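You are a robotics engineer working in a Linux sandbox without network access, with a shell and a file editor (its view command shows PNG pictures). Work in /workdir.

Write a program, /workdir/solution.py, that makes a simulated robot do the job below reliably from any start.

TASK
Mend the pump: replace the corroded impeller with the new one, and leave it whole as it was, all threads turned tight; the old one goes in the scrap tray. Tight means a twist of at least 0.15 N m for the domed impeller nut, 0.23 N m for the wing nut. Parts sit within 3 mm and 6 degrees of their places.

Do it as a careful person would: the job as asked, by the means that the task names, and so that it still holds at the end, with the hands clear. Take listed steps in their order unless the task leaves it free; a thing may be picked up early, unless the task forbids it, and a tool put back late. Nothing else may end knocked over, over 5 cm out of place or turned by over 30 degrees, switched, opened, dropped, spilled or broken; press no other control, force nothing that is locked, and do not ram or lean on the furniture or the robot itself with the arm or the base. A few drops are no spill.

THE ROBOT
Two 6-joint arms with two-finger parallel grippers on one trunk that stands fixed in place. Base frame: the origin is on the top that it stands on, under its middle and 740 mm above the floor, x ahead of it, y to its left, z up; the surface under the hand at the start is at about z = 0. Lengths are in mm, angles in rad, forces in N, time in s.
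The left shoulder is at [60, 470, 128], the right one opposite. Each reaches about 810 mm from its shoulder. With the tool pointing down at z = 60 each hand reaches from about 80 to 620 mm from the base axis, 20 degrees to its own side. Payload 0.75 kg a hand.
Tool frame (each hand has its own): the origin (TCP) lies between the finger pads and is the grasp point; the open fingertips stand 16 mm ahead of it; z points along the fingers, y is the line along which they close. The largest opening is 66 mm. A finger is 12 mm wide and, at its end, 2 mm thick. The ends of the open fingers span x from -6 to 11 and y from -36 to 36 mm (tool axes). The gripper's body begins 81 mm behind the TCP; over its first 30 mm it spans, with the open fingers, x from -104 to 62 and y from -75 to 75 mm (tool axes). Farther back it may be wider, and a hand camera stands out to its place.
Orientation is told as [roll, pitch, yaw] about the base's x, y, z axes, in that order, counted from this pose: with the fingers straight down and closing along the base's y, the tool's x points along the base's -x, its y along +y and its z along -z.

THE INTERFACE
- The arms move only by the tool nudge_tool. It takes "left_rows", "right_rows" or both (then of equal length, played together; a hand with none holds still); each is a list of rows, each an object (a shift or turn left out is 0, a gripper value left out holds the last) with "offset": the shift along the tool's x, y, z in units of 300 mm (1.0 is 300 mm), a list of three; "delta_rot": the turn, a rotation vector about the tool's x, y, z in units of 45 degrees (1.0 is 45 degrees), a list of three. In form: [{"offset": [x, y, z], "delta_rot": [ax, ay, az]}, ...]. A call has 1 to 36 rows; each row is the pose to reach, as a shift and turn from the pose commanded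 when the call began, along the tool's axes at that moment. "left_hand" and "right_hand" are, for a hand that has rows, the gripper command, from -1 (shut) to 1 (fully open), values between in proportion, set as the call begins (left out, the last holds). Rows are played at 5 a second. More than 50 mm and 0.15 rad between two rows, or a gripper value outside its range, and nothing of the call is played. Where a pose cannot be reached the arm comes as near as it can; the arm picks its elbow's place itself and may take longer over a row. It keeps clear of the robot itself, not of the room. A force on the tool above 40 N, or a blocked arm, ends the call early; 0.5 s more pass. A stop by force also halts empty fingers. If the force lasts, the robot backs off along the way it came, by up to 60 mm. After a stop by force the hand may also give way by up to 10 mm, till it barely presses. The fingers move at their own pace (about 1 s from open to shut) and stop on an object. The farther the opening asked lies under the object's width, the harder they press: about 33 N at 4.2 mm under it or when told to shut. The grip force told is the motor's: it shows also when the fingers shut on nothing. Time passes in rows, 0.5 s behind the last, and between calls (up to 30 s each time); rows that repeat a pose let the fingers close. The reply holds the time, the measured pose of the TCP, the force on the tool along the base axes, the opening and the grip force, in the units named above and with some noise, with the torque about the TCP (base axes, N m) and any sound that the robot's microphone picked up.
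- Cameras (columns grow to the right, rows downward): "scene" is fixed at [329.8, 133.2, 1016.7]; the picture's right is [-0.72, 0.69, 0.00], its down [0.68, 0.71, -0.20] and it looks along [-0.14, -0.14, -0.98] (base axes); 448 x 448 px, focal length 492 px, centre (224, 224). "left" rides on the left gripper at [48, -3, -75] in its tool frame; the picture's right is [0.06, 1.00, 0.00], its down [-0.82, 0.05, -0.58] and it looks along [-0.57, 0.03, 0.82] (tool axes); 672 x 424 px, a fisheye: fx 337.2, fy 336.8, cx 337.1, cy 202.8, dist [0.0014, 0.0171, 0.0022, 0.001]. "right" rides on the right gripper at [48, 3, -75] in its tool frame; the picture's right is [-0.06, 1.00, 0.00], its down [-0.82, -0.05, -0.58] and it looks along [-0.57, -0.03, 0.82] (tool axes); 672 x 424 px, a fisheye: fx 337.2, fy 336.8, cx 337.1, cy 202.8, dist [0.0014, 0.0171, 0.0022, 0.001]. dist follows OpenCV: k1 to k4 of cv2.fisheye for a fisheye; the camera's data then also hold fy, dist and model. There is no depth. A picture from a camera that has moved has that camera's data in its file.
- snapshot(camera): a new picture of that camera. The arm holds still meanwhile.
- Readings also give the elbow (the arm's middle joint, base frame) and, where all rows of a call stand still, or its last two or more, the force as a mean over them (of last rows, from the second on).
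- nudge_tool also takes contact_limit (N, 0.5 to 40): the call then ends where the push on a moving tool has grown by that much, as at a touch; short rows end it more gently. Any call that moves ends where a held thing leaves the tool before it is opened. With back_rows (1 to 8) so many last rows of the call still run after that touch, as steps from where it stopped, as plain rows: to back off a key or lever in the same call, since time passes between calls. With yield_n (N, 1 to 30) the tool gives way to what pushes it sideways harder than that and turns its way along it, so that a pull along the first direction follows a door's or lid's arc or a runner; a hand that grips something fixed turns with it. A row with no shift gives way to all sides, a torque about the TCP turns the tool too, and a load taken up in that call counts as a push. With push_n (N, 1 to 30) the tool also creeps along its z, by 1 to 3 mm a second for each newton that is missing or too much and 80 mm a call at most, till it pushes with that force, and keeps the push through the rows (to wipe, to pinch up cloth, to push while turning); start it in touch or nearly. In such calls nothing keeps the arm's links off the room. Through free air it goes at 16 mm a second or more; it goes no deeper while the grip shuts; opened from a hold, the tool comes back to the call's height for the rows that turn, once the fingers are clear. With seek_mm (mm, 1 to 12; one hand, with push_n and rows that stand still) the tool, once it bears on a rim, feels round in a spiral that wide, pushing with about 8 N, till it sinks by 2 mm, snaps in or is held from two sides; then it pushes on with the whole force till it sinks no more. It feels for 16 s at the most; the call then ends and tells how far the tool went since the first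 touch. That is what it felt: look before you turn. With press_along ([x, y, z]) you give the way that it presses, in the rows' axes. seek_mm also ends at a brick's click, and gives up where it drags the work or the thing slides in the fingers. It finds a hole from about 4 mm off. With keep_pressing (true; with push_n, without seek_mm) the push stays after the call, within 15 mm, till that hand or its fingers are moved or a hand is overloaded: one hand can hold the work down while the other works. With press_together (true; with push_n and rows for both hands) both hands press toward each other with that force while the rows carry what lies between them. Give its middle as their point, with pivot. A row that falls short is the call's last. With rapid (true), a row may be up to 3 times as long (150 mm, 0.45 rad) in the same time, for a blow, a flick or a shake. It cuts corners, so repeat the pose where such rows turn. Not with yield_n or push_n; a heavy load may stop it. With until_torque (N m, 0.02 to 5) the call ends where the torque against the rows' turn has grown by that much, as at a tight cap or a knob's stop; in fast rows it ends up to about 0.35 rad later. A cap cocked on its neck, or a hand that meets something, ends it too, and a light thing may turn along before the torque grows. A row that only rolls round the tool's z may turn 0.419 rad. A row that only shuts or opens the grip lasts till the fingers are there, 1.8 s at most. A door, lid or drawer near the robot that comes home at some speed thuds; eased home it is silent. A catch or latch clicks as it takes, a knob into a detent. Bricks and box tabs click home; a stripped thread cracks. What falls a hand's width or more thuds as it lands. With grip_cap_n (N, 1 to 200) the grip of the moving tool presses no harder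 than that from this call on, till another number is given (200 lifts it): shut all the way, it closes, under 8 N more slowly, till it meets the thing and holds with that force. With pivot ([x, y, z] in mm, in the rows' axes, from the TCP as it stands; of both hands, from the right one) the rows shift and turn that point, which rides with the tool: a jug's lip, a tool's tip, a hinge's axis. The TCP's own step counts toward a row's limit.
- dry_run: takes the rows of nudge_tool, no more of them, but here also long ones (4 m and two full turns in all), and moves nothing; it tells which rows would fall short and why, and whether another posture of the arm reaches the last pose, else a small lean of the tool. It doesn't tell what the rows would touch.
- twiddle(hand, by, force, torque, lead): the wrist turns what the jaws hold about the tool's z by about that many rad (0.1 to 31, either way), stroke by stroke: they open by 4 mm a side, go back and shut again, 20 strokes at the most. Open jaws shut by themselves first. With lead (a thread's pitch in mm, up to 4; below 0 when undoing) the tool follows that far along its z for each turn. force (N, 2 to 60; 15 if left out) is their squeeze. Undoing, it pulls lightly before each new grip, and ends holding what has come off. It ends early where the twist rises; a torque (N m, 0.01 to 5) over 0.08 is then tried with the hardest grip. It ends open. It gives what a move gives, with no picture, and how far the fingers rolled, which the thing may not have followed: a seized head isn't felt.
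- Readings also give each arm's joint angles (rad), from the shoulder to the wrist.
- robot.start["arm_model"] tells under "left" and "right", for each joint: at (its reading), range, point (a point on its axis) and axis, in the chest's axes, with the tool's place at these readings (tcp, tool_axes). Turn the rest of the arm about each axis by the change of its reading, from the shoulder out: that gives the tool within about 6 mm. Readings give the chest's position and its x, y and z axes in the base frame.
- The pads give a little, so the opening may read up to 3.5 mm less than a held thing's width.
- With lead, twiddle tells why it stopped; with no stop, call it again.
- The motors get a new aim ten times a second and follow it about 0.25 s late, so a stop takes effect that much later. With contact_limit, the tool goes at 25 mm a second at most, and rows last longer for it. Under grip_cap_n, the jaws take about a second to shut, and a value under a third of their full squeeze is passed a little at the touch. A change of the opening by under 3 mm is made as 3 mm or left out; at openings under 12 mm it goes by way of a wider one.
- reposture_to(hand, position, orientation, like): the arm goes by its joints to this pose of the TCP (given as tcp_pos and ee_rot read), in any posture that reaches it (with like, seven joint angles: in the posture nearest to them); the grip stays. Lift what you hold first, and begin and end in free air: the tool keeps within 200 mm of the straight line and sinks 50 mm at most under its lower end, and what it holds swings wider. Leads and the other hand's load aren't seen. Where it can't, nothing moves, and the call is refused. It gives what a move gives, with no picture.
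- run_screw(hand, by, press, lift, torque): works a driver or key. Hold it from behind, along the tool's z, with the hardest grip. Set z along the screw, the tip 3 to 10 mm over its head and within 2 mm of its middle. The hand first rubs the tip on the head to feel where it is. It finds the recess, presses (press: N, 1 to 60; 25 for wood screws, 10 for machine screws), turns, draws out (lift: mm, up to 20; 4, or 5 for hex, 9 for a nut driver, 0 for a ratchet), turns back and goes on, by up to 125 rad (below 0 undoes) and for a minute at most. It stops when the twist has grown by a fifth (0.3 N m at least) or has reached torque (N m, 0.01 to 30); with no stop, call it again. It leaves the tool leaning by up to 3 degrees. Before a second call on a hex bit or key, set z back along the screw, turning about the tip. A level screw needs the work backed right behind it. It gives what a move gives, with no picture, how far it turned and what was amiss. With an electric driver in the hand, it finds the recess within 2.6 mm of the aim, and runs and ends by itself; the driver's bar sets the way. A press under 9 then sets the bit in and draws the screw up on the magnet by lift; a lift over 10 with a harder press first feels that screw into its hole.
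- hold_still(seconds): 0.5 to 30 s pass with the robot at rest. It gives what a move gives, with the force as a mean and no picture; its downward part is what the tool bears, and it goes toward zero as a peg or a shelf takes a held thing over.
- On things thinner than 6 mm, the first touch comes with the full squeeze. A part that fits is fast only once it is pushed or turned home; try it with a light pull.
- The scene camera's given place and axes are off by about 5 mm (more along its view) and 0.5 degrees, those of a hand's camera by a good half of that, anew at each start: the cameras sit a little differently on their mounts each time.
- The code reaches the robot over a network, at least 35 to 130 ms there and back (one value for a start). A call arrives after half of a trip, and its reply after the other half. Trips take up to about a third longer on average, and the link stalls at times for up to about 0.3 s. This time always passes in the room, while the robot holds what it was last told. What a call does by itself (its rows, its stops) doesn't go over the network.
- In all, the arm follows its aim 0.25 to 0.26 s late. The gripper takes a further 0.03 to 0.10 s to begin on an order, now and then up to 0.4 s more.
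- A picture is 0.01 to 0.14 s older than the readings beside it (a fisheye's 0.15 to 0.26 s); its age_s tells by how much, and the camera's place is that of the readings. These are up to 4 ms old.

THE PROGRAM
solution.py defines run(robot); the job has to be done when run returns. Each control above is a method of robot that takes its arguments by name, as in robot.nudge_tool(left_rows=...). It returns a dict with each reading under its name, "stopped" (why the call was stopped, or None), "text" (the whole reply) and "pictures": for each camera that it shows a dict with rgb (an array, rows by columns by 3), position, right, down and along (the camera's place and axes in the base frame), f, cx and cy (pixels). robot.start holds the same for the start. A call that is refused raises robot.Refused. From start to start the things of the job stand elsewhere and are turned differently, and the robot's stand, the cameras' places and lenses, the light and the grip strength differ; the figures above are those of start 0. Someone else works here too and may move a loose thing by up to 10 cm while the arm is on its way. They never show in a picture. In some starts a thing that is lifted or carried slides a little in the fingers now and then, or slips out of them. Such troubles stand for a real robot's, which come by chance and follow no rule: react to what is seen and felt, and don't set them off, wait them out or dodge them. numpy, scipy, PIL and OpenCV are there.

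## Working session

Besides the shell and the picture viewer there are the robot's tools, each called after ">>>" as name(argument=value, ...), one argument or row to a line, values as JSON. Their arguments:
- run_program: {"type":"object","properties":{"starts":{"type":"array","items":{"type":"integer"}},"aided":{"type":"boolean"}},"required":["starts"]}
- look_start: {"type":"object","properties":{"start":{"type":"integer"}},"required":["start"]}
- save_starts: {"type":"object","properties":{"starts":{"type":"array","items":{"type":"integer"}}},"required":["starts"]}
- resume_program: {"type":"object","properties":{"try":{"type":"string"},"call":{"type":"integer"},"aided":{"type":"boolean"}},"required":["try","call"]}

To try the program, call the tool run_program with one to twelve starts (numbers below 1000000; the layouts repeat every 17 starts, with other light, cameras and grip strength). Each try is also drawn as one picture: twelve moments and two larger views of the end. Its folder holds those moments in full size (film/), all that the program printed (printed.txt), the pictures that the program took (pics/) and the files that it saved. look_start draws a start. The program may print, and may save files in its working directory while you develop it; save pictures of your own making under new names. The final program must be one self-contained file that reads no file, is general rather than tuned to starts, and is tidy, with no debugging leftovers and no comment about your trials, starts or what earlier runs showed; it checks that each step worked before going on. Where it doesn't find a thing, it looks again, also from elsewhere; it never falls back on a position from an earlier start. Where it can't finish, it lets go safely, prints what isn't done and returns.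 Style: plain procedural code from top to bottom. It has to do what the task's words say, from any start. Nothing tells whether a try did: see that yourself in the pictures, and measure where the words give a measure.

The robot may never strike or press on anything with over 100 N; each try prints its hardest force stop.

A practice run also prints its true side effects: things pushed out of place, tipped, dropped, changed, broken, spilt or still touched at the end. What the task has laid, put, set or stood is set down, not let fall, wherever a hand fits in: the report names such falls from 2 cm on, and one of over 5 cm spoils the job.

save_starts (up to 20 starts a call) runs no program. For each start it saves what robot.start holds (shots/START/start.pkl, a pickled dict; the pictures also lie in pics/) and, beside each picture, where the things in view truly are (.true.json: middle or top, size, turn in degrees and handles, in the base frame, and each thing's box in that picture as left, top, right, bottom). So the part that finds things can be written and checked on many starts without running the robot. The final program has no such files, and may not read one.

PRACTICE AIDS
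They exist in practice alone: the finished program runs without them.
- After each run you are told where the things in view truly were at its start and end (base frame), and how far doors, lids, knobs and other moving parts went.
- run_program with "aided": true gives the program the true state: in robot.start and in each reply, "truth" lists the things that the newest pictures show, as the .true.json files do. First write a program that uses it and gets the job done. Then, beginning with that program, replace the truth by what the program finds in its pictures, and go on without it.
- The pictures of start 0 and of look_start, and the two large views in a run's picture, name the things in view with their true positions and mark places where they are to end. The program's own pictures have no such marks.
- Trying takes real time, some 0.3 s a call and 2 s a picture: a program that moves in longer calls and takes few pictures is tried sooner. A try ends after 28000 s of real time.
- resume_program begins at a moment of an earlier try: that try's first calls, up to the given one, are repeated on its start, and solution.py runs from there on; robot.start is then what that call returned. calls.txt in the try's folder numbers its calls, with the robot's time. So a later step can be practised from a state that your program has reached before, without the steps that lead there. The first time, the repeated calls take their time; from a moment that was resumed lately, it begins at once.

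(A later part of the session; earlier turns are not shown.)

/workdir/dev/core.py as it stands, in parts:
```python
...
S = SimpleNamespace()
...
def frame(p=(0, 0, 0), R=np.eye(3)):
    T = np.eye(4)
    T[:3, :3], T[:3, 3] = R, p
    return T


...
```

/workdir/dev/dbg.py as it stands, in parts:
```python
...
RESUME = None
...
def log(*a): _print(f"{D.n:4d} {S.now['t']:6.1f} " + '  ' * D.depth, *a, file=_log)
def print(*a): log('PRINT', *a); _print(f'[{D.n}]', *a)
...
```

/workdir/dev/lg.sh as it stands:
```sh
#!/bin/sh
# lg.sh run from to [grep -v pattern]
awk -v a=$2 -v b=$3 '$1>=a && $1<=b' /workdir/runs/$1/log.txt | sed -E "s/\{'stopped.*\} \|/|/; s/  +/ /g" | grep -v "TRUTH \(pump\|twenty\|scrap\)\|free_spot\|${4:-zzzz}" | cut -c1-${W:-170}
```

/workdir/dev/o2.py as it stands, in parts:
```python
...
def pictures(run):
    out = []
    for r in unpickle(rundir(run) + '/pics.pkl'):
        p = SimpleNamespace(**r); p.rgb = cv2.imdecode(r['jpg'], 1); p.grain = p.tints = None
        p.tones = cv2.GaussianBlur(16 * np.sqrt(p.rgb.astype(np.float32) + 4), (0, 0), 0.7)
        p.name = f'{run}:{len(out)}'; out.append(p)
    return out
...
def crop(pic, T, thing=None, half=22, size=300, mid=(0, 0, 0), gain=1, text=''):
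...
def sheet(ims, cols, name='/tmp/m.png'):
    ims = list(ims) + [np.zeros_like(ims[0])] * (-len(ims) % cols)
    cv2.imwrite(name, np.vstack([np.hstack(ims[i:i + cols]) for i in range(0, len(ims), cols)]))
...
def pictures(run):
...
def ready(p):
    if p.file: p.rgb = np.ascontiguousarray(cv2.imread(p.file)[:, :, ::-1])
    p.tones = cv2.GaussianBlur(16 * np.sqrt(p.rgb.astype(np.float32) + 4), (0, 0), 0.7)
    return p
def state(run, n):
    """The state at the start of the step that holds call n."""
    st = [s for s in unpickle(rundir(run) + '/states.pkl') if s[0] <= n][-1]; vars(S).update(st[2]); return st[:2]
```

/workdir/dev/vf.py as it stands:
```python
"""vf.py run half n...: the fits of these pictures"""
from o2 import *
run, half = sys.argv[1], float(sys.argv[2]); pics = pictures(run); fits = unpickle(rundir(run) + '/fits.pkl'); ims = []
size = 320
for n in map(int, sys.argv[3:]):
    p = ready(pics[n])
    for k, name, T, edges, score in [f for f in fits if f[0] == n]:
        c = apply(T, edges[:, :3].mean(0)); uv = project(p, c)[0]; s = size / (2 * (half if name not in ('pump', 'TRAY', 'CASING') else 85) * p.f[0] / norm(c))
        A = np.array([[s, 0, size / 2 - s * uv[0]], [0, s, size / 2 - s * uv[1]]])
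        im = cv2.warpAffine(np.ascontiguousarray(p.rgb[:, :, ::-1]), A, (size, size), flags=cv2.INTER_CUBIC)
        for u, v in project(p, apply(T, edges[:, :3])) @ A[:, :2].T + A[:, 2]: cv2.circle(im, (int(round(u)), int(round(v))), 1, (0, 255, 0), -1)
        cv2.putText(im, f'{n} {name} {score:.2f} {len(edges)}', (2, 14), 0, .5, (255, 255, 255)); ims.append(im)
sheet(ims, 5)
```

```bash
cd /workdir/dev; ./lg.sh 025_start6 355 575 "TRUTH wing nut\|stops so far\|best_target\|> hover\|shut_on\|stroke domed nut -*3.14\|TRUTH domed impeller nut (160.0, 70.0\|- travel\|> release" | cut -c1-135 | awk '!(/fit (IMP|DOM)/ && /off $/)' | head -150
```

```text
 364 689.8 - comes_away left => False | l [164.3 67.6 155.6] yaw 16.7 lean 0.2 q6 1.69 F [-0.2, -0.7, -0.6] T [0.03, 0.02, -0.02] w 18.
 368 695.9 - trim left [164.5 68.3 154.3] yaw -165.0 lean 0.0 0.70 => None | miss [0.2 0.4 0.6 0.1 0.1 0.2]
 371 701.2 - comes_away left => True | l [163.8 67.8 155.7] yaw 14.4 lean 0.1 q6 1.65 F [-0.6, -0.4, -1.0] T [-0.02, -0.03, -0.03] w 18
 373 703.0 fit DOMED_NUT pic373 score 0.73 n 73 [164.7 68.1 144.7] yaw 14.5 lean 0.1 off [ 0.5 0.2 0.3 -0.2 0. -0. ]
 373 703.0 > put_aside domed nut [left]
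 374 703.0 TRUTH domed impeller nut (-68.0, 274.0, 76.0, 98.0, 1)
 375 707.4 fit DOMED_NUT pic375 score 0.69 n 73 [-60.2 272.9 67. ] yaw -29.9 lean 0.9 off [ 0.1 0. -0.1 0. -0.2 0. ]
 375 707.4 > set_down domed nut [-60. 270. 0.] yaw -30.0 lean 0.0
 376 707.4 TRUTH domed impeller nut (-62.0, 268.0, 25.0, 98.0, 1)
 377 709.5 fit DOMED_NUT pic377 score 0.75 n 73 [-55.4 267.5 16. ] yaw -29.9 lean 0.8 off [-0.1 -0. 0.2 -0. -0. -0. ]
 378 709.5 TRUTH domed impeller nut (-63.0, 270.0, 12.0, 97.0, 0)
 379 711.3 TRUTH domed impeller nut (-63.0, 271.0, 10.0, 97.0, 0)
 380 714.0 - press left 4.50 => None | l [-56.9 270.1 20. ] yaw -30.2 lean 0.1 q6 1.65 F [4.4, 5.8, 21.7] T [0.11, -0.05, 0.04] w 18.7 
 381 714.0 TRUTH domed impeller nut (-63.0, 270.0, 10.0, 97.0, 0)
 384 718.1 fit DOMED_NUT pic384 score 0.50 n 117 [-56.3 269.6 1.1] yaw -30.1 lean 0.1 off [ 0.1 -0. 0.3 -0. -0.1 -0. ]
 384 718.1 - see_on_bench pic384 domed nut => True 
 384 718.1 ======== step 5 scrap corroded impeller cpu 30
 384 718.1 - plan corroded impeller [12] [left, right] => [right, [ 1.9 -0.5 30.7] yaw 165.0 lean 20.6] 
 384 718.1 > take corroded impeller right [ 1.9 -0.5 30.7] yaw 165.0 lean 20.6
 387 727.7 fit pump pic387 score 0.67 n 222 [157.7 69.4 5.3] yaw -90.6 lean 0.2 off [-1.2 -6.5 5.3 -0.2 -0.1 0.2]
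 389 729.4 fit pump pic389 score 0.62 n 240 [166.5 68.1 0.2] yaw -90.5 lean 0.8 off [-0.6 -0.2 0.1 0. -0.8 0. ]
 393 734.0 - trim right [166.2 67.7 137.7] yaw 74.5 lean 20.6 0.70 => None | miss [ 0.3 0.3 -0.6 0.1 -0.2 0. ]
 395 735.5 fit IMPELLER pic395 score 0.44 n 180 [166.6 69.4 106.8] yaw -89.1 lean 0.1 off [ 0.1 -0.5 -0.2 0.1 0. 1.2]
 396 735.5 TRUTH corroded impeller (160.0, 70.0, 146.0, -90.0, 1)
 397 738.8 TRUTH corroded impeller (102.0, -202.0, 123.0, -91.0, 0)
 398 742.4 fit IMPELLER pic398 score 0.44 n 183 [ 104.9 -202.8 114.7] yaw -91.1 lean 0.7 off [ 1.7 -0.3 1. -0.5 0. -0.9]
 398 742.4 fit TRAY pic398 score 0.48 n 63 [ 113.1 -202.2 -1. ] yaw 112.2 lean 0.2 off [-3.7 -8.2 -1. -0.2 0. -0. ]
 398 742.4 - see_on_bench pic398 scrap tray => True 
 398 742.4 > set_down corroded impeller [ 113. -202.2 3. ] yaw -90.0 lean 0.0
 399 742.4 TRUTH corroded impeller (110.0, -201.0, 26.0, -89.0, 1)
 400 745.1 fit IMPELLER pic400 score 0.48 n 182 [ 113.8 -201.2 17. ] yaw -89.1 lean 1.0 off [-1.1 0.4 -0.6 -0.1 -0.5 0.3]
 401 745.1 TRUTH corroded impeller (111.0, -202.0, 17.0, -90.0, 0)
 402 746.7 TRUTH corroded impeller (111.0, -201.0, 14.0, -91.0, 0)
 403 748.1 TRUTH corroded impeller (111.0, -198.0, 14.0, -91.0, 0)
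 403 749.5 - press right 4.50 => None | r [ 113.7 -199.9 35.2] yaw 73.9 lean 22.0 q6 0.22 F [-1.6, -3.7, 13.5] T [-0.12, 0.02, -0.05] w
 404 749.5 TRUTH corroded impeller (112.0, -197.0, 14.0, -91.0, 0)
 407 753.6 fit IMPELLER pic407 score 0.50 n 277 [ 114.9 -197.6 5.5] yaw -89.4 lean 0.3 off [0.3 0.1 1. 0.3 0. 1.5]
 407 753.6 - see_on_bench pic407 corroded impeller => True 
 407 753.6 ======== step 6 push_on new impeller cpu 33
 407 753.6 - plan new impeller [[166.8 69.6 107. ] yaw -90.5 lean 0.0] [left, right] => [right, [ 3.8 6.6 28.6] yaw 60.0 lean 20.6] 
 407 753.6 > take new impeller right [ 3.8 6.6 28.6] yaw 60.0 lean 20.6
 409 762.2 fit IMPELLER pic409 score 0.71 n 289 [178.4 -47.8 1.4] yaw 165.3 lean 0.1 off [-6.3 0.5 -2.2 0.1 0.1 -2.4]
 409 762.2 - see_on_bench pic409 new impeller => True 
 411 764.0 fit IMPELLER pic411 score 0.71 n 272 [178.7 -47.6 0.8] yaw 165.7 lean 0.1 off [-0.2 -0.2 -0.5 0.1 0.1 0.4]
 411 764.0 - see_on_bench pic411 new impeller => True 
 416 768.6 TRUTH new impeller (173.0, -48.0, 10.0, 167.0, 0)
 416 769.6 - trim right [173.3 -53. 29.4] yaw -134.3 lean 20.6 0.70 => None | miss [-0.3 -0.8 0.7 -0.1 -0.2 0.2]
 417 769.6 TRUTH new impeller (173.0, -46.0, 10.0, 167.0, 0)
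 418 771.2 fit IMPELLER pic418 score 0.71 n 199 [178. -45.7 1.1] yaw 166.0 lean 0.1 off [ 0.9 -1.5 0.1 -0.3 -0.1 0.3]
 419 771.2 TRUTH new impeller (173.0, -48.0, 41.0, 167.0, 0)
 419 773.3 > line_up new impeller <lambda> 142.00
 420 773.3 TRUTH new impeller (163.0, 39.0, 173.0, -24.0, 25)
 421 781.2 TRUTH new impeller (162.0, 71.0, 162.0, -89.0, 0)
 422 784.8 fit IMPELLER pic422 score 0.68 n 203 [167.4 71.2 152.4] yaw -90.3 lean 0.2 off [-0. -0. -0.5 -0.1 -0.1 -0.2]
 422 784.8 fit pump pic422 score 0.61 n 225 [165.1 68.6 1.1] yaw -90.7 lean 0.3 off [ 0.3 -1.4 1.1 -0.1 -0.3 -0.2]
 423 784.8 TRUTH new impeller (161.0, 70.0, 153.0, -89.0, 0)
 424 786.2 fit IMPELLER pic424 score 0.67 n 203 [167.8 70.8 141.6] yaw -90.8 lean 0.4 off [-0. 0. 0. -0.1 0.2 -0.1]
 424 786.2 fit pump pic424 score 0.58 n 241 [166.3 69.8 0.2] yaw -90.7 lean 0.1 off [ 0. -0.6 0.2 -0. -0.1 -0.2]
 425 786.2 TRUTH new impeller (161.0, 69.0, 152.0, -90.0, 0)
 426 787.6 TRUTH new impeller (159.0, 70.0, 153.0, -89.0, 1)
 427 788.6 TRUTH new impeller (160.0, 68.0, 152.0, -89.0, 0)
 428 789.5 TRUTH new impeller (161.0, 70.0, 153.0, -89.0, 1)
 429 790.5 TRUTH new impeller (159.0, 69.0, 155.0, -89.0, 0)
 430 791.5 TRUTH new impeller (159.0, 69.0, 157.0, -89.0, 0)
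 430 792.5 - trim right [172.5 66.8 170.7] yaw -30.8 lean 20.4 0.40 => None | miss [ 0.9 0.2 -3.5 -0.2 -0.1 0. ]
 430 792.5 < line_up => None [ 0.2 -0.9 38.5] yaw -0.0 lean 0.2
 431 792.5 TRUTH new impeller (160.0, 68.0, 139.0, -89.0, 0)
 432 794.5 TRUTH new impeller (160.0, 69.0, 139.0, -89.0, 0)
 433 795.5 TRUTH new impeller (159.0, 69.0, 140.0, -89.0, 0)
 434 796.4 TRUTH new impeller (161.0, 72.0, 144.0, -89.0, 1)
 435 797.4 TRUTH new impeller (159.0, 68.0, 141.0, -89.0, 0)
 436 798.5 TRUTH new impeller (160.0, 70.0, 141.0, -89.0, 1)
 436 799.5 - trim right [172.5 66.8 157.7] yaw -30.8 lean 20.4 0.40 => None | miss [ 0. -0.9 -0.7 -0.3 0.1 0.3]
 437 799.5 TRUTH new impeller (160.0, 71.0, 135.0, -89.0, 1)
 438 802.6 - press right 7 => None | r [172.1 67.5 151.9] yaw -31.1 lean 21.0 q6 1.79 F [-1.8, -4.0, 4.4] T [-0.07, 0.07, -0.03] w 22.0
 439 802.6 fit IMPELLER pic439 score 0.61 n 202 [166.3 71.3 123.5] yaw -90.9 lean 0.7 off [ 0.1 -0. -0.1 -0.2 -0.1 -0.1]
 440 802.6 TRUTH new impeller (161.0, 72.0, 165.0, -89.0, 1)
 440 805.5 > line_up new impeller <lambda> 142.00
 441 805.5 TRUTH new impeller (162.0, 71.0, 171.0, -89.0, 1)
 442 806.5 fit IMPELLER pic442 score 0.67 n 202 [168.3 71. 160. ] yaw -90.7 lean 0.8 off [-0. 0.1 -0.1 0.6 -0.4 0. ]
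 442 806.5 fit pump pic442 score 0.63 n 201 [166.6 69.8 -0.3] yaw -90.6 lean 0.2 off [ 0.1 -0. -0.3 -0. -0.2 -0.2]
 443 806.5 TRUTH new impeller (161.0, 71.0, 154.0, -89.0, 1)
 444 808.2 fit IMPELLER pic444 score 0.67 n 201 [167.2 71. 142.9] yaw -90.4 lean 0.9 off [ 0. -0. 0.2 0.3 -0.2 0. ]
 444 808.2 fit pump pic444 score 0.59 n 232 [166.3 70.1 -0.1] yaw -90.7 lean 0.1 off [ 0. -0.3 -0.1 -0. -0.1 -0.2]
 445 808.2 TRUTH new impeller (158.0, 70.0, 151.0, -89.0, 0)
 446 809.9 TRUTH new impeller (159.0, 69.0, 154.0, -89.0, 0)
 447 810.8 TRUTH new impeller (160.0, 70.0, 156.0, -89.0, 1)
 448 811.8 TRUTH new impeller (161.0, 70.0, 153.0, -89.0, 1)
 449 812.8 TRUTH new impeller (161.0, 70.0, 153.0, -89.0, 0)
 450 813.8 TRUTH new impeller (161.0, 69.0, 152.0, -89.0, 0)
 450 814.7 - trim right [172.5 66.9 170.6] yaw -30.8 lean 21.2 0.40 => None | miss [-0.7 0.3 1. 0. 0.1 0.1]
 450 814.7 < line_up => None [ 0.3 0.8 34. ] yaw -0.1 lean 0.2
 451 814.7 TRUTH new impeller (160.0, 70.0, 140.0, -89.0, 0)
 451 816.3 - trim right [172.5 66.9 157.6] yaw -30.8 lean 21.2 0.40 => None | miss [-0. 0.1 0.6 0. -0.2 0.2]
 452 816.3 TRUTH new impeller (160.0, 70.0, 132.0, -89.0, 0)
 453 817.9 TRUTH new impeller (160.0, 70.0, 125.0, -89.0, 0)
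 454 819.5 TRUTH new impeller (160.0, 70.0, 120.0, -89.0, 0)
 455 821.1 TRUTH new impeller (160.0, 70.0, 117.0, -89.0, 0)
 456 822.7 TRUTH new impeller (160.0, 70.0, 117.0, -89.0, 1)
 456 824.3 - press right 7 => None | r [172.5 67.2 134.6] yaw -31.2 lean 21.8 q6 1.76 F [0.7, 0.3, 8.5] T [-0.2, 0.08, 0.01] w 22.0 g 3
 457 824.3 fit IMPELLER pic457 score 0.67 n 201 [166.2 71.2 108. ] yaw -89.9 lean 0.7 off [-0.1 -0.3 1.7 0.5 0.1 1. ]
 461 828.7 fit IMPELLER pic461 score 0.60 n 292 [166.2 70.8 107.9] yaw -90.4 lean 0.4 off [-0.2 -0.3 0.9 -0.2 0.4 0.1]
 461 828.7 - back_on_pump pic461 new impeller => True 
 461 828.7 ======== step 7 screw_on domed nut cpu 37
 461 828.7 - plan domed nut [12] [left] => [left, [ 0. 0. 19.8] yaw -45.0 lean 0.0] 
 461 828.7 > take domed nut left [ 0. 0. 19.8] yaw -45.0 lean 0.0
 464 837.9 fit DOMED_NUT pic464 score 0.52 n 117 [-54.2 270.6 1.7] yaw -30.1 lean 0.2 off [ 1.3 1.9 0.6 -0.2 0. -0. ]
 464 837.9 - see_on_bench pic464 domed nut => True 
 466 839.6 fit DOMED_NUT pic466 score 0.59 n 111 [-54.4 270.4 1.5] yaw -30.1 lean 0.2 off [-0.1 -0.3 -0.1 -0.1 -0.2 -0. ]
 466 839.6 - see_on_bench pic466 domed nut => True 
 469 843.3 - trim left [-54.5 270.4 21.3] yaw -75.1 lean 0.0 0.70 => None | miss [-0.3 0.6 -0.2 0. -0.1 -0.5]
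 470 843.3 TRUTH domed impeller nut (-62.0, 269.0, 10.0, 98.0, 0)
 471 844.9 fit DOMED_NUT pic471 score 0.62 n 73 [-54.3 269.2 1.5] yaw -30.1 lean 0.4 off [ 1. -0.5 -0.5 -0.3 0.1 0. ]
 472 844.9 TRUTH domed impeller nut (-63.0, 268.0, 45.0, 98.0, 0)
 472 846.9 - sweep domed nut => 2.62 
 472 846.9 > line_up domed nut <lambda> 141.00
 473 846.9 TRUTH domed impeller nut (157.0, 66.0, 165.0, 141.0, 1)
 474 851.3 fit DOMED_NUT pic474 score 0.74 n 73 [163.4 65.8 155.3] yaw 13.3 lean 1.5 off [ 0.1 0. -0.2 0.1 0.3 0. ]
 474 851.3 fit pump pic474 score 0.69 n 292 [166.8 70.4 0.1] yaw -90.6 lean 0.1 off [ 0.1 0.1 0.1 0.1 0. -0.1]
 475 851.3 TRUTH domed impeller nut (159.0, 71.0, 154.0, 142.0, 0)
 476 852.9 fit DOMED_NUT pic476 score 0.80 n 73 [165.8 70.9 144. ] yaw 14.2 lean 0.6 off [ 0. -0. -0.1 -0. 0.1 0. ]
 476 852.9 fit pump pic476 score 0.70 n 279 [166.4 70.4 -0.3] yaw -90.7 lean 0.1 off [-0.1 -0.3 -0.3 0.1 -0.1 -0.2]
 477 852.9 TRUTH domed impeller nut (161.0, 70.0, 152.0, 142.0, 0)
 478 854.4 TRUTH domed impeller nut (161.0, 71.0, 151.0, 142.0, 0)
 479 855.3 TRUTH domed impeller nut (160.0, 71.0, 151.0, 142.0, 0)
 480 856.3 TRUTH domed impeller nut (159.0, 71.0, 149.0, 142.0, 1)
 482 858.3 TRUTH domed impeller nut (160.0, 71.0, 149.0, 142.0, 0)
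 482 859.2 - trim left [167.3 69.8 161.7] yaw -30.0 lean 0.0 0.40 => None | miss [-0.5 -0.9 1.6 -0.4 0. -0. ]
 482 859.2 < line_up => None [-1. 0.5 12.4] yaw 104.8 lean 0.6
 484 862.4 - press left 5 => None | l [167.3 69.6 155.2] yaw -30.3 lean 0.3 q6 0.86 F [-0.4, 0.9, 8.4] T [0.04, -0.01, 0.04] w 18.7 g 3
 488 869.2 - comes_away left => False | l [165.8 70.5 154.4] yaw 150.4 lean 0.4 q6 -2.27 F [-1.1, 0.0, -3.1] T [-0.03, -0.02, 0.01] w 1
 488 869.2 > run_down domed nut 2.62 0.40 0.12
 491 874.4 - trim left [166.5 70.4 153.7] yaw -30.0 lean 0.0 0.70 => None | miss [ 0.4 0.2 1.2 -0. -0.2 0.1]
 523 949.8 - stroke domed nut 2.34 0.39 => 0.04 left 0.25pi l [166.9 70. 148. ] yaw -164.6 lean 0.5 q6 -1.48 F [-0.2, -1.7, 0.0] T [-0.
 524 950.8 - stroke domed nut 0.40 0.40 => 0.01 left 0.13pi l [167. 69.9 147.9] yaw 172.3 lean 0.5 q6 -1.88 F [0.5, -2.3, 0.5] T [-0.16
 525 950.8 TRUTH new impeller (160.0, 70.0, 117.0, -90.0, 0)
 525 951.8 - stroke domed nut 0.40 0.40 => 0.12 left -0.00pi l [166.9 69.7 147.9] yaw 149.3 lean 0.5 q6 -2.28 F [-0.2, -2.5, -0.7] T [-
 527 956.0 - trim left [166.5 70.4 146.8] yaw -30.0 lean 0.0 0.70 => None | miss [-0.3 0.1 0.4 0.1 -0. -0.1]
 529 958.5 - stroke domed nut 0.40 0.40 => 0.24 left -0.13pi l [166. 70.3 146.6] yaw -51.6 lean 0.2 q6 0.49 F [-1.5, 0.5, -0.4] T [0.15
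 529 958.5 > tighten_dome domed nut 2.62 0.04
 533 963.8 - trim left [164.3 69.3 146.8] yaw -152.7 lean 0.0 0.70 => None | miss [-0.3 -0.4 0.1 0.1 0.2 -0.1]
 535 966.8 - stroke domed nut 0.50 0.15 2.50 => 0.26 left -0.29pi l [164.4 70.2 146.5] yaw 179.6 lean 0.0 q6 -1.75 F [-1.1, 2.1, 1.8] T
 538 971.6 - stroke domed nut 0.50 0.15 2.50 => 0.30 left -0.45pi l [164.8 70.3 146.6] yaw 178.7 lean 0.1 q6 -1.77 F [-1.4, 0.3, 2.8] T
 540 974.4 - trim left [164.3 69.3 146.8] yaw -152.7 lean 0.0 0.70 => None | miss [-0.2 -0.2 0.1 0.3 -0. 0.2]
 542 976.0 TRUTH new impeller (160.0, 70.0, 117.0, -91.0, 0)
 542 977.3 - stroke domed nut 0.50 0.15 2.50 => 0.28 left -0.60pi l [164.2 70.1 147.3] yaw 179.6 lean 0.2 q6 -1.76 F [-1.0, 0.3, 2.1] T
 545 982.0 - stroke domed nut 0.50 0.15 2.50 => 0.27 left -0.76pi l [163.5 70.2 147.2] yaw 178.2 lean 0.3 q6 -1.78 F [-0.6, 3.0, 0.6] T
 548 985.2 - back_on_pump pic548 domed nut => True 
 548 985.2 ======== step 8 push_on casing cpu 41
 548 985.2 - plan casing [[166.5 70.4 96. ] yaw -90.5 lean 0.0] [left, right] => [left, [ 0. 2.5 51. ] yaw 90.0 lean 0.0] 
```

```bash
cd /workdir/dev; ./lg.sh 025_start6 556 600 "TRUTH wing nut\|stops so far\|best_target\|> hover\|shut_on\|TRUTH domed impeller nut (160.0, 70.0\|- travel\|> release" | cut -c1-135 | awk '!(/fit (IMP|DOM|CAS)/ && /off $/)' | head -60; ./lg.sh 025_start6 648 676 "TRUTH\|shut_on\|3.14" | cut -c1-130 | tail -24;  python vf.py 025_start6 36 395 398 407 559 561 568
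```

```text
 556 998.9 fit CASING pic556 score 0.65 n 233 [ 14. 191.8 1.4] yaw -119.4 lean 0.2 off [-0.8 -0.3 -0. 0.1 0. 0. ]
 557 998.9 TRUTH blue pump casing (17.0, 186.0, 76.0, -119.0, 0)
 557 1001.2 > line_up casing <lambda> 142.00
 558 1001.2 TRUTH blue pump casing (169.0, 66.0, 184.0, -91.0, 1)
 559 1004.8 fit CASING pic559 score 0.62 n 233 [164.3 66.1 156.2] yaw -91.0 lean 0.8 off [ 0.1 0. -0.1 -0.1 0. -0.1]
 559 1004.8 fit pump pic559 score 0.66 n 24 [166. 70.5 -0.3] yaw -90.5 lean 0.0 off [-0. -0.6 -0.3 0. 0. 0. ]
 560 1004.8 TRUTH blue pump casing (172.0, 70.0, 170.0, -90.0, 0)
 561 1006.5 fit CASING pic561 score 0.64 n 233 [167.3 70.8 141.8] yaw -90.9 lean 0.4 off [ 0. 0. 0. -0. 0. -0.]
 561 1006.5 fit pump pic561 score 0.70 n 48 [166.9 70.1 0.1] yaw -90.5 lean 0.1 off [ 0.3 0.6 0.1 -0.1 0. 0. ]
 561 1006.5 PRINT Mishap: the pump cannot be made out.
 561 1006.5 > back_off
 562 1006.5 TRUTH blue pump casing (172.0, 72.0, 185.0, -90.0, 0)
 562 1008.7 > line_up casing <lambda> 142.00
 563 1008.7 TRUTH blue pump casing (172.0, 70.0, 181.0, -90.0, 0)
 564 1009.7 fit CASING pic564 score 0.64 n 233 [167.1 70.8 152.4] yaw -90.5 lean 0.1 off [ 0. -0. -0. 0. 0. -0.]
 564 1009.7 fit pump pic564 score 0.62 n 46 [167.1 71.1 0.5] yaw -90.4 lean 0.3 off [-1.2 0.6 0.5 0. -0.3 0.1]
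 565 1009.7 TRUTH blue pump casing (170.0, 71.0, 173.0, -90.0, 0)
 566 1011.2 fit CASING pic566 score 0.64 n 233 [166. 71.2 145. ] yaw -90.5 lean 0.1 off [ 0. -0. 0. 0. 0. 0.]
 566 1011.2 fit pump pic566 score 0.72 n 26 [167.1 70.4 -0.1] yaw -90.4 lean 0.0 off [-0. 0.5 -0.1 0. -0. 0. ]
 566 1011.2 PRINT Mishap: the pump cannot be made out.
 566 1011.2 > back_off
 567 1011.2 TRUTH blue pump casing (170.0, 71.0, 186.0, -90.0, 0)
 567 1013.4 > line_up casing <lambda> 142.00
 568 1013.4 TRUTH blue pump casing (170.0, 70.0, 184.0, -90.0, 0)
 569 1014.4 fit CASING pic569 score 0.62 n 233 [165.4 70. 156.4] yaw -90.5 lean 0.3 off [-0. -0. 0. -0. -0. 0.]
 569 1014.4 fit pump pic569 score 0.69 n 24 [166.8 70.2 0. ] yaw -90.5 lean 0.0 off [ 0.3 0.3 0. -0. 0. 0. ]
 570 1014.4 TRUTH blue pump casing (171.0, 71.0, 174.0, -90.0, 0)
 571 1015.8 fit CASING pic571 score 0.63 n 233 [166.8 70.7 145.8] yaw -90.4 lean 0.3 off [ 0. 0. -0. 0. 0.1 -0. ]
 571 1015.8 fit pump pic571 score 0.66 n 63 [165.3 70.1 -0.2] yaw -90.5 lean 0.0 off [ 0.3 -1.2 -0.2 0. -0. -0.1]
 572 1015.8 TRUTH blue pump casing (171.0, 71.0, 170.0, -91.0, 1)
 573 1017.1 TRUTH blue pump casing (171.0, 71.0, 167.0, -91.0, 0)
 574 1018.1 TRUTH blue pump casing (171.0, 71.0, 167.0, -90.0, 0)
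 575 1019.1 TRUTH blue pump casing (171.0, 70.0, 169.0, -90.0, 0)
 576 1020.0 TRUTH blue pump casing (171.0, 70.0, 171.0, -90.0, 0)
 577 1022.1 - trim left [169.9 70.2 192.9] yaw -0.8 lean 0.2 0.40 => None | miss [-0.4 0.1 -0.8 0. -0. 0. ]
 577 1022.1 < line_up => None [ 0.1 0.4 46.8] yaw -0.0 lean 0.0
 578 1022.1 TRUTH blue pump casing (170.0, 70.0, 165.0, -90.0, 0)
 579 1023.7 TRUTH blue pump casing (171.0, 69.0, 160.0, -90.0, 0)
 580 1025.2 TRUTH blue pump casing (171.0, 70.0, 153.0, -90.0, 0)
 581 1026.8 TRUTH blue pump casing (171.0, 70.0, 148.0, -90.0, 0)
 582 1028.4 TRUTH blue pump casing (171.0, 70.0, 142.0, -90.0, 1)
 583 1030.0 TRUTH blue pump casing (171.0, 69.0, 136.0, -90.0, 1)
 584 1031.6 TRUTH blue pump casing (171.0, 70.0, 131.0, -90.0, 0)
 585 1033.2 TRUTH blue pump casing (171.0, 70.0, 125.0, -90.0, 0)
 586 1036.3 - press left 7 => None | l [170.2 70.2 147.2] yaw -0.9 lean 0.5 q6 1.36 F [0.6, 1.1, 10.6] T [0.37, 0.09, 0.05] w 35.3 g 32
 587 1036.3 fit CASING pic587 score 0.61 n 234 [167.3 70.1 96.3] yaw -90.6 lean 0.3 off [-0.1 -0.1 0. 0.3 0.5 0. ]
 591 1040.7 fit CASING pic591 score 0.67 n 251 [167.3 70.7 95.9] yaw -90.5 lean 0.3 off [-0.4 0.5 -0.1 0.2 -0.1 -0.1]
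 591 1040.7 - back_on_pump pic591 casing => True 
 591 1040.7 ======== step 9 screw_on wing nut cpu 45
 591 1040.7 - plan wing nut [12] [left] => [left, [ 0. 0. 19.] yaw -0.0 lean 0.0] 
 591 1040.7 > take wing nut left [ 0. 0. 19.] yaw -0.0 lean 0.0
 593 1045.4 fit WING_NUT pic593 score 0.60 n 184 [180.4 271. -2.1] yaw -58.3 lean 0.1 off [-1.2 2.5 -1.9 0. 0. 1. ]
 593 1045.4 - see_on_bench pic593 wing nut => True 
 595 1047.3 fit WING_NUT pic595 score 0.57 n 189 [179.8 271.3 -0.4] yaw -58.3 lean 0.2 off [-0.6 -0.4 1.7 0.2 0. 0. ]
 595 1047.3 - see_on_bench pic595 wing nut => True 
 662 1161.2 !! None ['stops so far: 1, the hardest at 44 N']
 663 1164.6 !! None ['stops so far: 1, the hardest at 44 N']
 664 1166.1 !! None ['stops so far: 1, the hardest at 44 N']
 665 1168.5 !! None ['stops so far: 1, the hardest at 44 N']
 666 1171.7 !! None ['stops so far: 1, the hardest at 44 N']
 667 1173.3 !! None ['stops so far: 1, the hardest at 44 N']
 667 1175.2 - stroke wing nut 2.34 0.39 => 0.08 left 0.25pi l [166. 11.7 147.7] yaw -105.1 lean 0.8 q6 -0.40 F [0.1, -3.4, -0.3] T
 668 1175.2 !! None ['stops so far: 1, the hardest at 44 N']
 668 1176.2 - stroke wing nut 0.12 0.12 => 0.05 left 0.22pi l [166. 11.7 147.7] yaw -112.2 lean 0.7 q6 -0.53 F [-0.3, -3.5, -0.3] 
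 669 1176.2 !! None ['stops so far: 1, the hardest at 44 N']
 669 1177.2 - stroke wing nut 0.12 0.12 => 0.04 left 0.18pi l [166. 11.7 147.7] yaw -119.0 lean 0.8 q6 -0.65 F [0.8, -3.9, 0.5] T 
 670 1177.2 !! None ['stops so far: 1, the hardest at 44 N']
 670 1178.1 - stroke wing nut 0.12 0.12 => 0.03 left 0.14pi l [165.9 11.5 147.9] yaw -125.9 lean 0.7 q6 -0.77 F [0.9, -3.5, 0.2] T
 671 1178.1 !! None ['stops so far: 1, the hardest at 44 N']
 671 1179.2 - stroke wing nut 0.12 0.12 => 0.06 left 0.10pi l [165.9 11.6 147.9] yaw -132.8 lean 0.8 q6 -0.89 F [-0.5, -2.9, -0.4]
 672 1179.2 !! None ['stops so far: 1, the hardest at 44 N']
 672 1180.2 - stroke wing nut 0.12 0.12 => 0.04 left 0.06pi l [165.8 11.6 147.9] yaw -139.5 lean 0.8 q6 -1.01 F [-0.2, -0.4, 0.3] 
 673 1180.2 !! None ['stops so far: 1, the hardest at 44 N']
 673 1181.2 - stroke wing nut 0.12 0.12 => 0.05 left 0.03pi l [165.8 11.6 147.9] yaw -146.4 lean 0.8 q6 -1.12 F [-0.3, -1.2, 0.3] 
 674 1181.2 !! None ['stops so far: 1, the hardest at 44 N']
 674 1181.9 - stroke wing nut 0.08 0.12 => 0.05 left -0.00pi l [165.8 11.7 147.9] yaw -151.2 lean 0.8 q6 -1.21 F [0.6, -2.2, -0.2]
 675 1181.9 !! None ['stops so far: 1, the hardest at 44 N']
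 676 1185.3 !! None ['stops so far: 1, the hardest at 44 N']
 676 1186.3 - trim left [165.8 12.6 146. ] yaw 30.0 lean 0.0 0.70 => None | miss [-0.5 0.4 -1.3 0. 0.1 -0.1]Traceback (most recent call last):
  File "/workdir/dev/vf.py", line 6, in <module>
    p = ready(pics[n])
              ~~~~^^^
KeyError: 568
```

View /tmp/m.png

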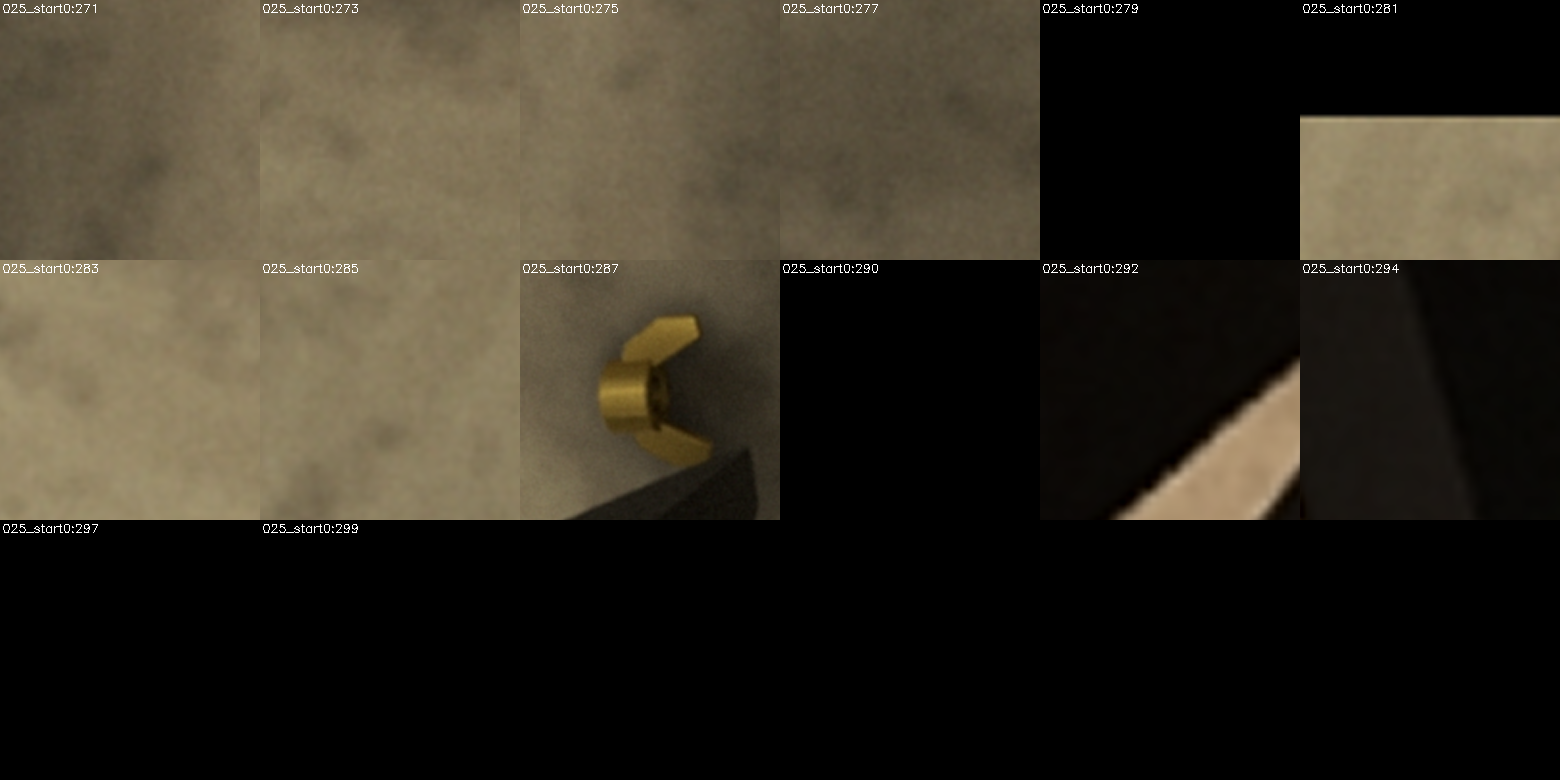

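```bash
cd /workdir/dev; sed -i 's/| grep -v "TRUTH \\(pump/| grep -v "stops so far\\|TRUTH \\(pump/' lg.sh; ./lg.sh 025_start6 676 692 "zzz" | cut -c1-135 | head -30;  python vf.py 025_start6 36 395 398 407 559 561
```

```text
 676 1186.3 - trim left [165.8 12.6 146. ] yaw 30.0 lean 0.0 0.70 => None | miss [-0.5 0.4 -1.3 0. 0.1 -0.1]
 677 1187.9 - shut_on wing nut left => None l [166.3 11.9 147.1] yaw 30.1 lean 0.1 q6 1.95 F [1.2, -0.8, 0.3] T [-0.02, 0.04, -0.02] w 
 678 1187.9 TRUTH wing nut (160.0, 12.0, 138.0, 30.0, 0)
 678 1188.8 - stroke wing nut 0.12 0.12 => 0.13 left -0.04pi l [166.3 11.9 147. ] yaw 23.8 lean 0.2 q6 1.84 F [-0.7, -2.2, 0.4] T [0.11
 679 1188.8 TRUTH wing nut (105.0, 262.0, 11.0, 30.0, 0)
 679 1188.8 TRUTH wing nut (160.0, 12.0, 138.0, 24.0, 0)
 679 1189.8 - stroke wing nut 0.12 0.12 => 0.21 left -0.08pi l [166.4 12. 147. ] yaw 17.3 lean 0.2 q6 1.73 F [0.6, -2.3, 0.1] T [-0.04,
 680 1189.8 TRUTH wing nut (160.0, 12.0, 138.0, 21.0, 0)
 680 1190.8 - stroke wing nut 0.12 0.12 => 0.25 left -0.11pi l [167.1 12.1 147.1] yaw 10.1 lean 0.2 q6 1.60 F [0.4, -1.4, -0.9] T [0.02
 681 1191.7 - stroke wing nut 0.12 0.12 => 0.17 left -0.15pi l [167.6 12.3 147.1] yaw 3.5 lean 0.2 q6 1.48 F [1.9, -4.0, 0.9] T [0.05, 
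 682 1192.9 - stroke wing nut 0.12 0.12 => 0.23 left -0.19pi l [167.6 12.2 147.1] yaw -3.3 lean 0.3 q6 1.36 F [0.7, -2.6, 0.3] T [0.04,
 683 1192.9 TRUTH wing nut (160.0, 12.0, 138.0, 20.0, 0)
 683 1193.9 - stroke wing nut 0.12 0.12 => 0.19 left -0.23pi l [167.5 12. 147.2] yaw -10.4 lean 0.3 q6 1.24 F [0.1, -2.4, 1.1] T [-0.08
 684 1193.9 TRUTH wing nut (105.0, 262.0, 11.0, 30.0, 0)
 684 1193.9 TRUTH wing nut (160.0, 12.0, 138.0, 18.0, 0)
 684 1194.9 - stroke wing nut 0.12 0.12 => 0.27 left -0.27pi l [167.7 11.8 147.2] yaw -17.3 lean 0.3 q6 1.12 F [1.0, -5.6, -0.1] T [0.0
 685 1194.9 TRUTH wing nut (160.0, 12.0, 138.0, 14.0, 0)
 685 1195.8 - stroke wing nut 0.12 0.12 => 0.37 left -0.31pi l [167.8 11.3 147.2] yaw -23.7 lean 0.5 q6 1.00 F [1.7, -4.8, 1.0] T [0.1,
 686 1195.8 TRUTH wing nut (160.0, 12.0, 138.0, 8.0, 0)
 686 1196.8 - stroke wing nut 0.12 0.12 => 0.48 left -0.34pi l [167.8 11. 147.2] yaw -30.5 lean 0.4 q6 0.89 F [1.3, -6.7, 0.0] T [0.25,
 687 1196.8 TRUTH wing nut (105.0, 262.0, 11.0, 30.0, 0)
 689 1200.0 fit WING_NUT pic689 score 0.61 n 196 [165.8 12.1 127.9] yaw 7.0 lean 0.3 off 
 689 1200.0 - back_on_pump pic689 wing nut => True 
 689 1200.0 ======== step 10 screw_on wing nut cpu 47
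 689 1200.0 - plan wing nut [12] [left] => [left, [ 0. 0. 19.] yaw 180.0 lean 0.0] 
 689 1200.0 > take wing nut left [ 0. 0. 19.] yaw 180.0 lean 0.0
 690 1206.7 - travel left [111.2 261.1 75.6] yaw -149.5 lean 0.0 41 => | l [111.3 261.1 78.3] yaw -149.6 lean 0.6 q6 -1.20 F [-0.7, 0.0
 691 1206.7 fit WING_NUT pic691 score 0.60 n 184 [112.5 262.9 1.1] yaw 30.6 lean 0.2 off [ 2.1 0.9 -0.5 -0.2 0. 0.1]
 691 1206.7 - see_on_bench pic691 wing nut => True 
 692 1208.5 - travel left [112.5 263. 34.1] yaw -149.4 lean 0.0 41 => | l [114.9 265.3 35. ] yaw -148.8 lean 0.2 q6 -1.21 F [-0.4, -0.4
```

View /tmp/m.png

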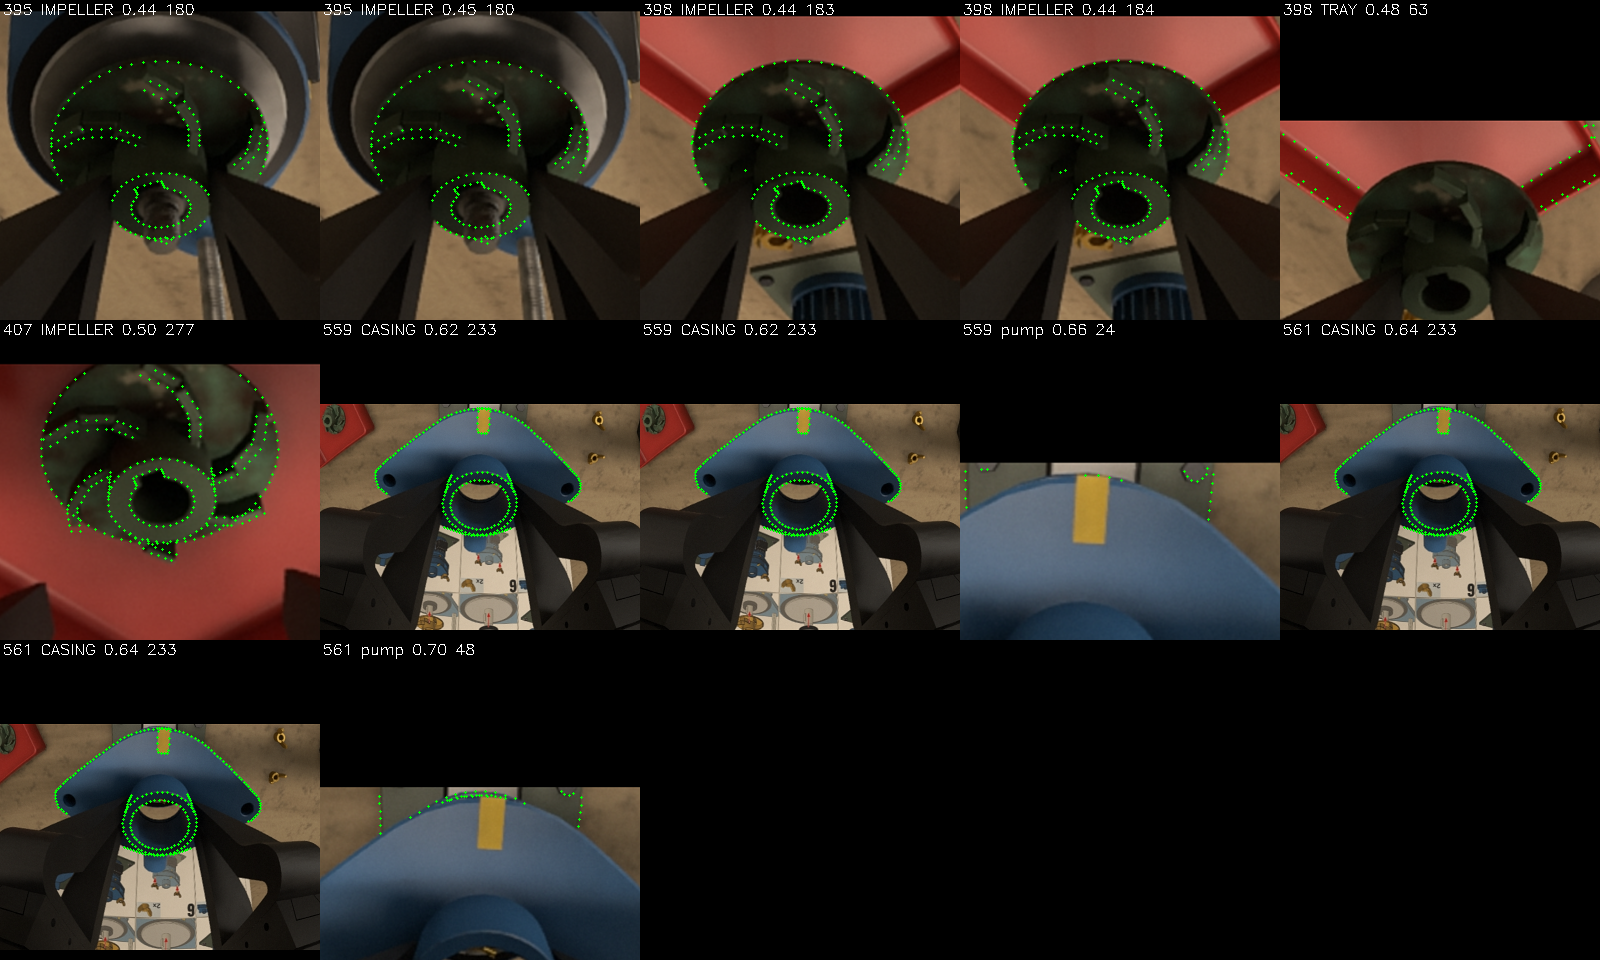

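```bash
cd /workdir/dev
python - <<'E'
from o2 import *
pics = pictures('025_start6'); ims = []
for n, P in ((464, (-54.4, 270.4, 11)), (466, (-54.4, 270.4, 11)), (476, (165.8, 70.9, 154)), (548, (166.5, 70.4, 137)), (387, (157.7, 69.4, 120)), (407, (114, -197, 14))):
    p = ready(pics[n]); ims.append(crop(p, inv(p.pose) @ frame(P), None, 16 if n not in (387, 407) else 32, 400, gain=1.5))
sheet(ims, 3)
state('025_start6', 500); print(S.arms['left'].limits, S.arms['left'].axes, S.arms['left'].points)
E
```

```text
[[-3.05  3.05]
 [-1.82  1.22]
 [ 0.03  3.11]
 [-3.05  3.05]
 [-1.83  2.2 ]
 [-3.05  3.05]] [[ 0.    0.   -1.  ]
 [ 0.77  0.64  0.  ]
 [ 0.77  0.64  0.  ]
 [-0.62  0.74 -0.28]
 [ 0.77  0.64 -0.  ]
 [ 0.01 -0.02  1.  ]] [[ 60.  470.  -48. ]
 [ 60.  470.    0. ]
 [129.5 386.8 286. ]
 [252.7 239.1 341. ]
 [314.3 165.3 368.5]
 [312.8 167.1 263.8]]
```

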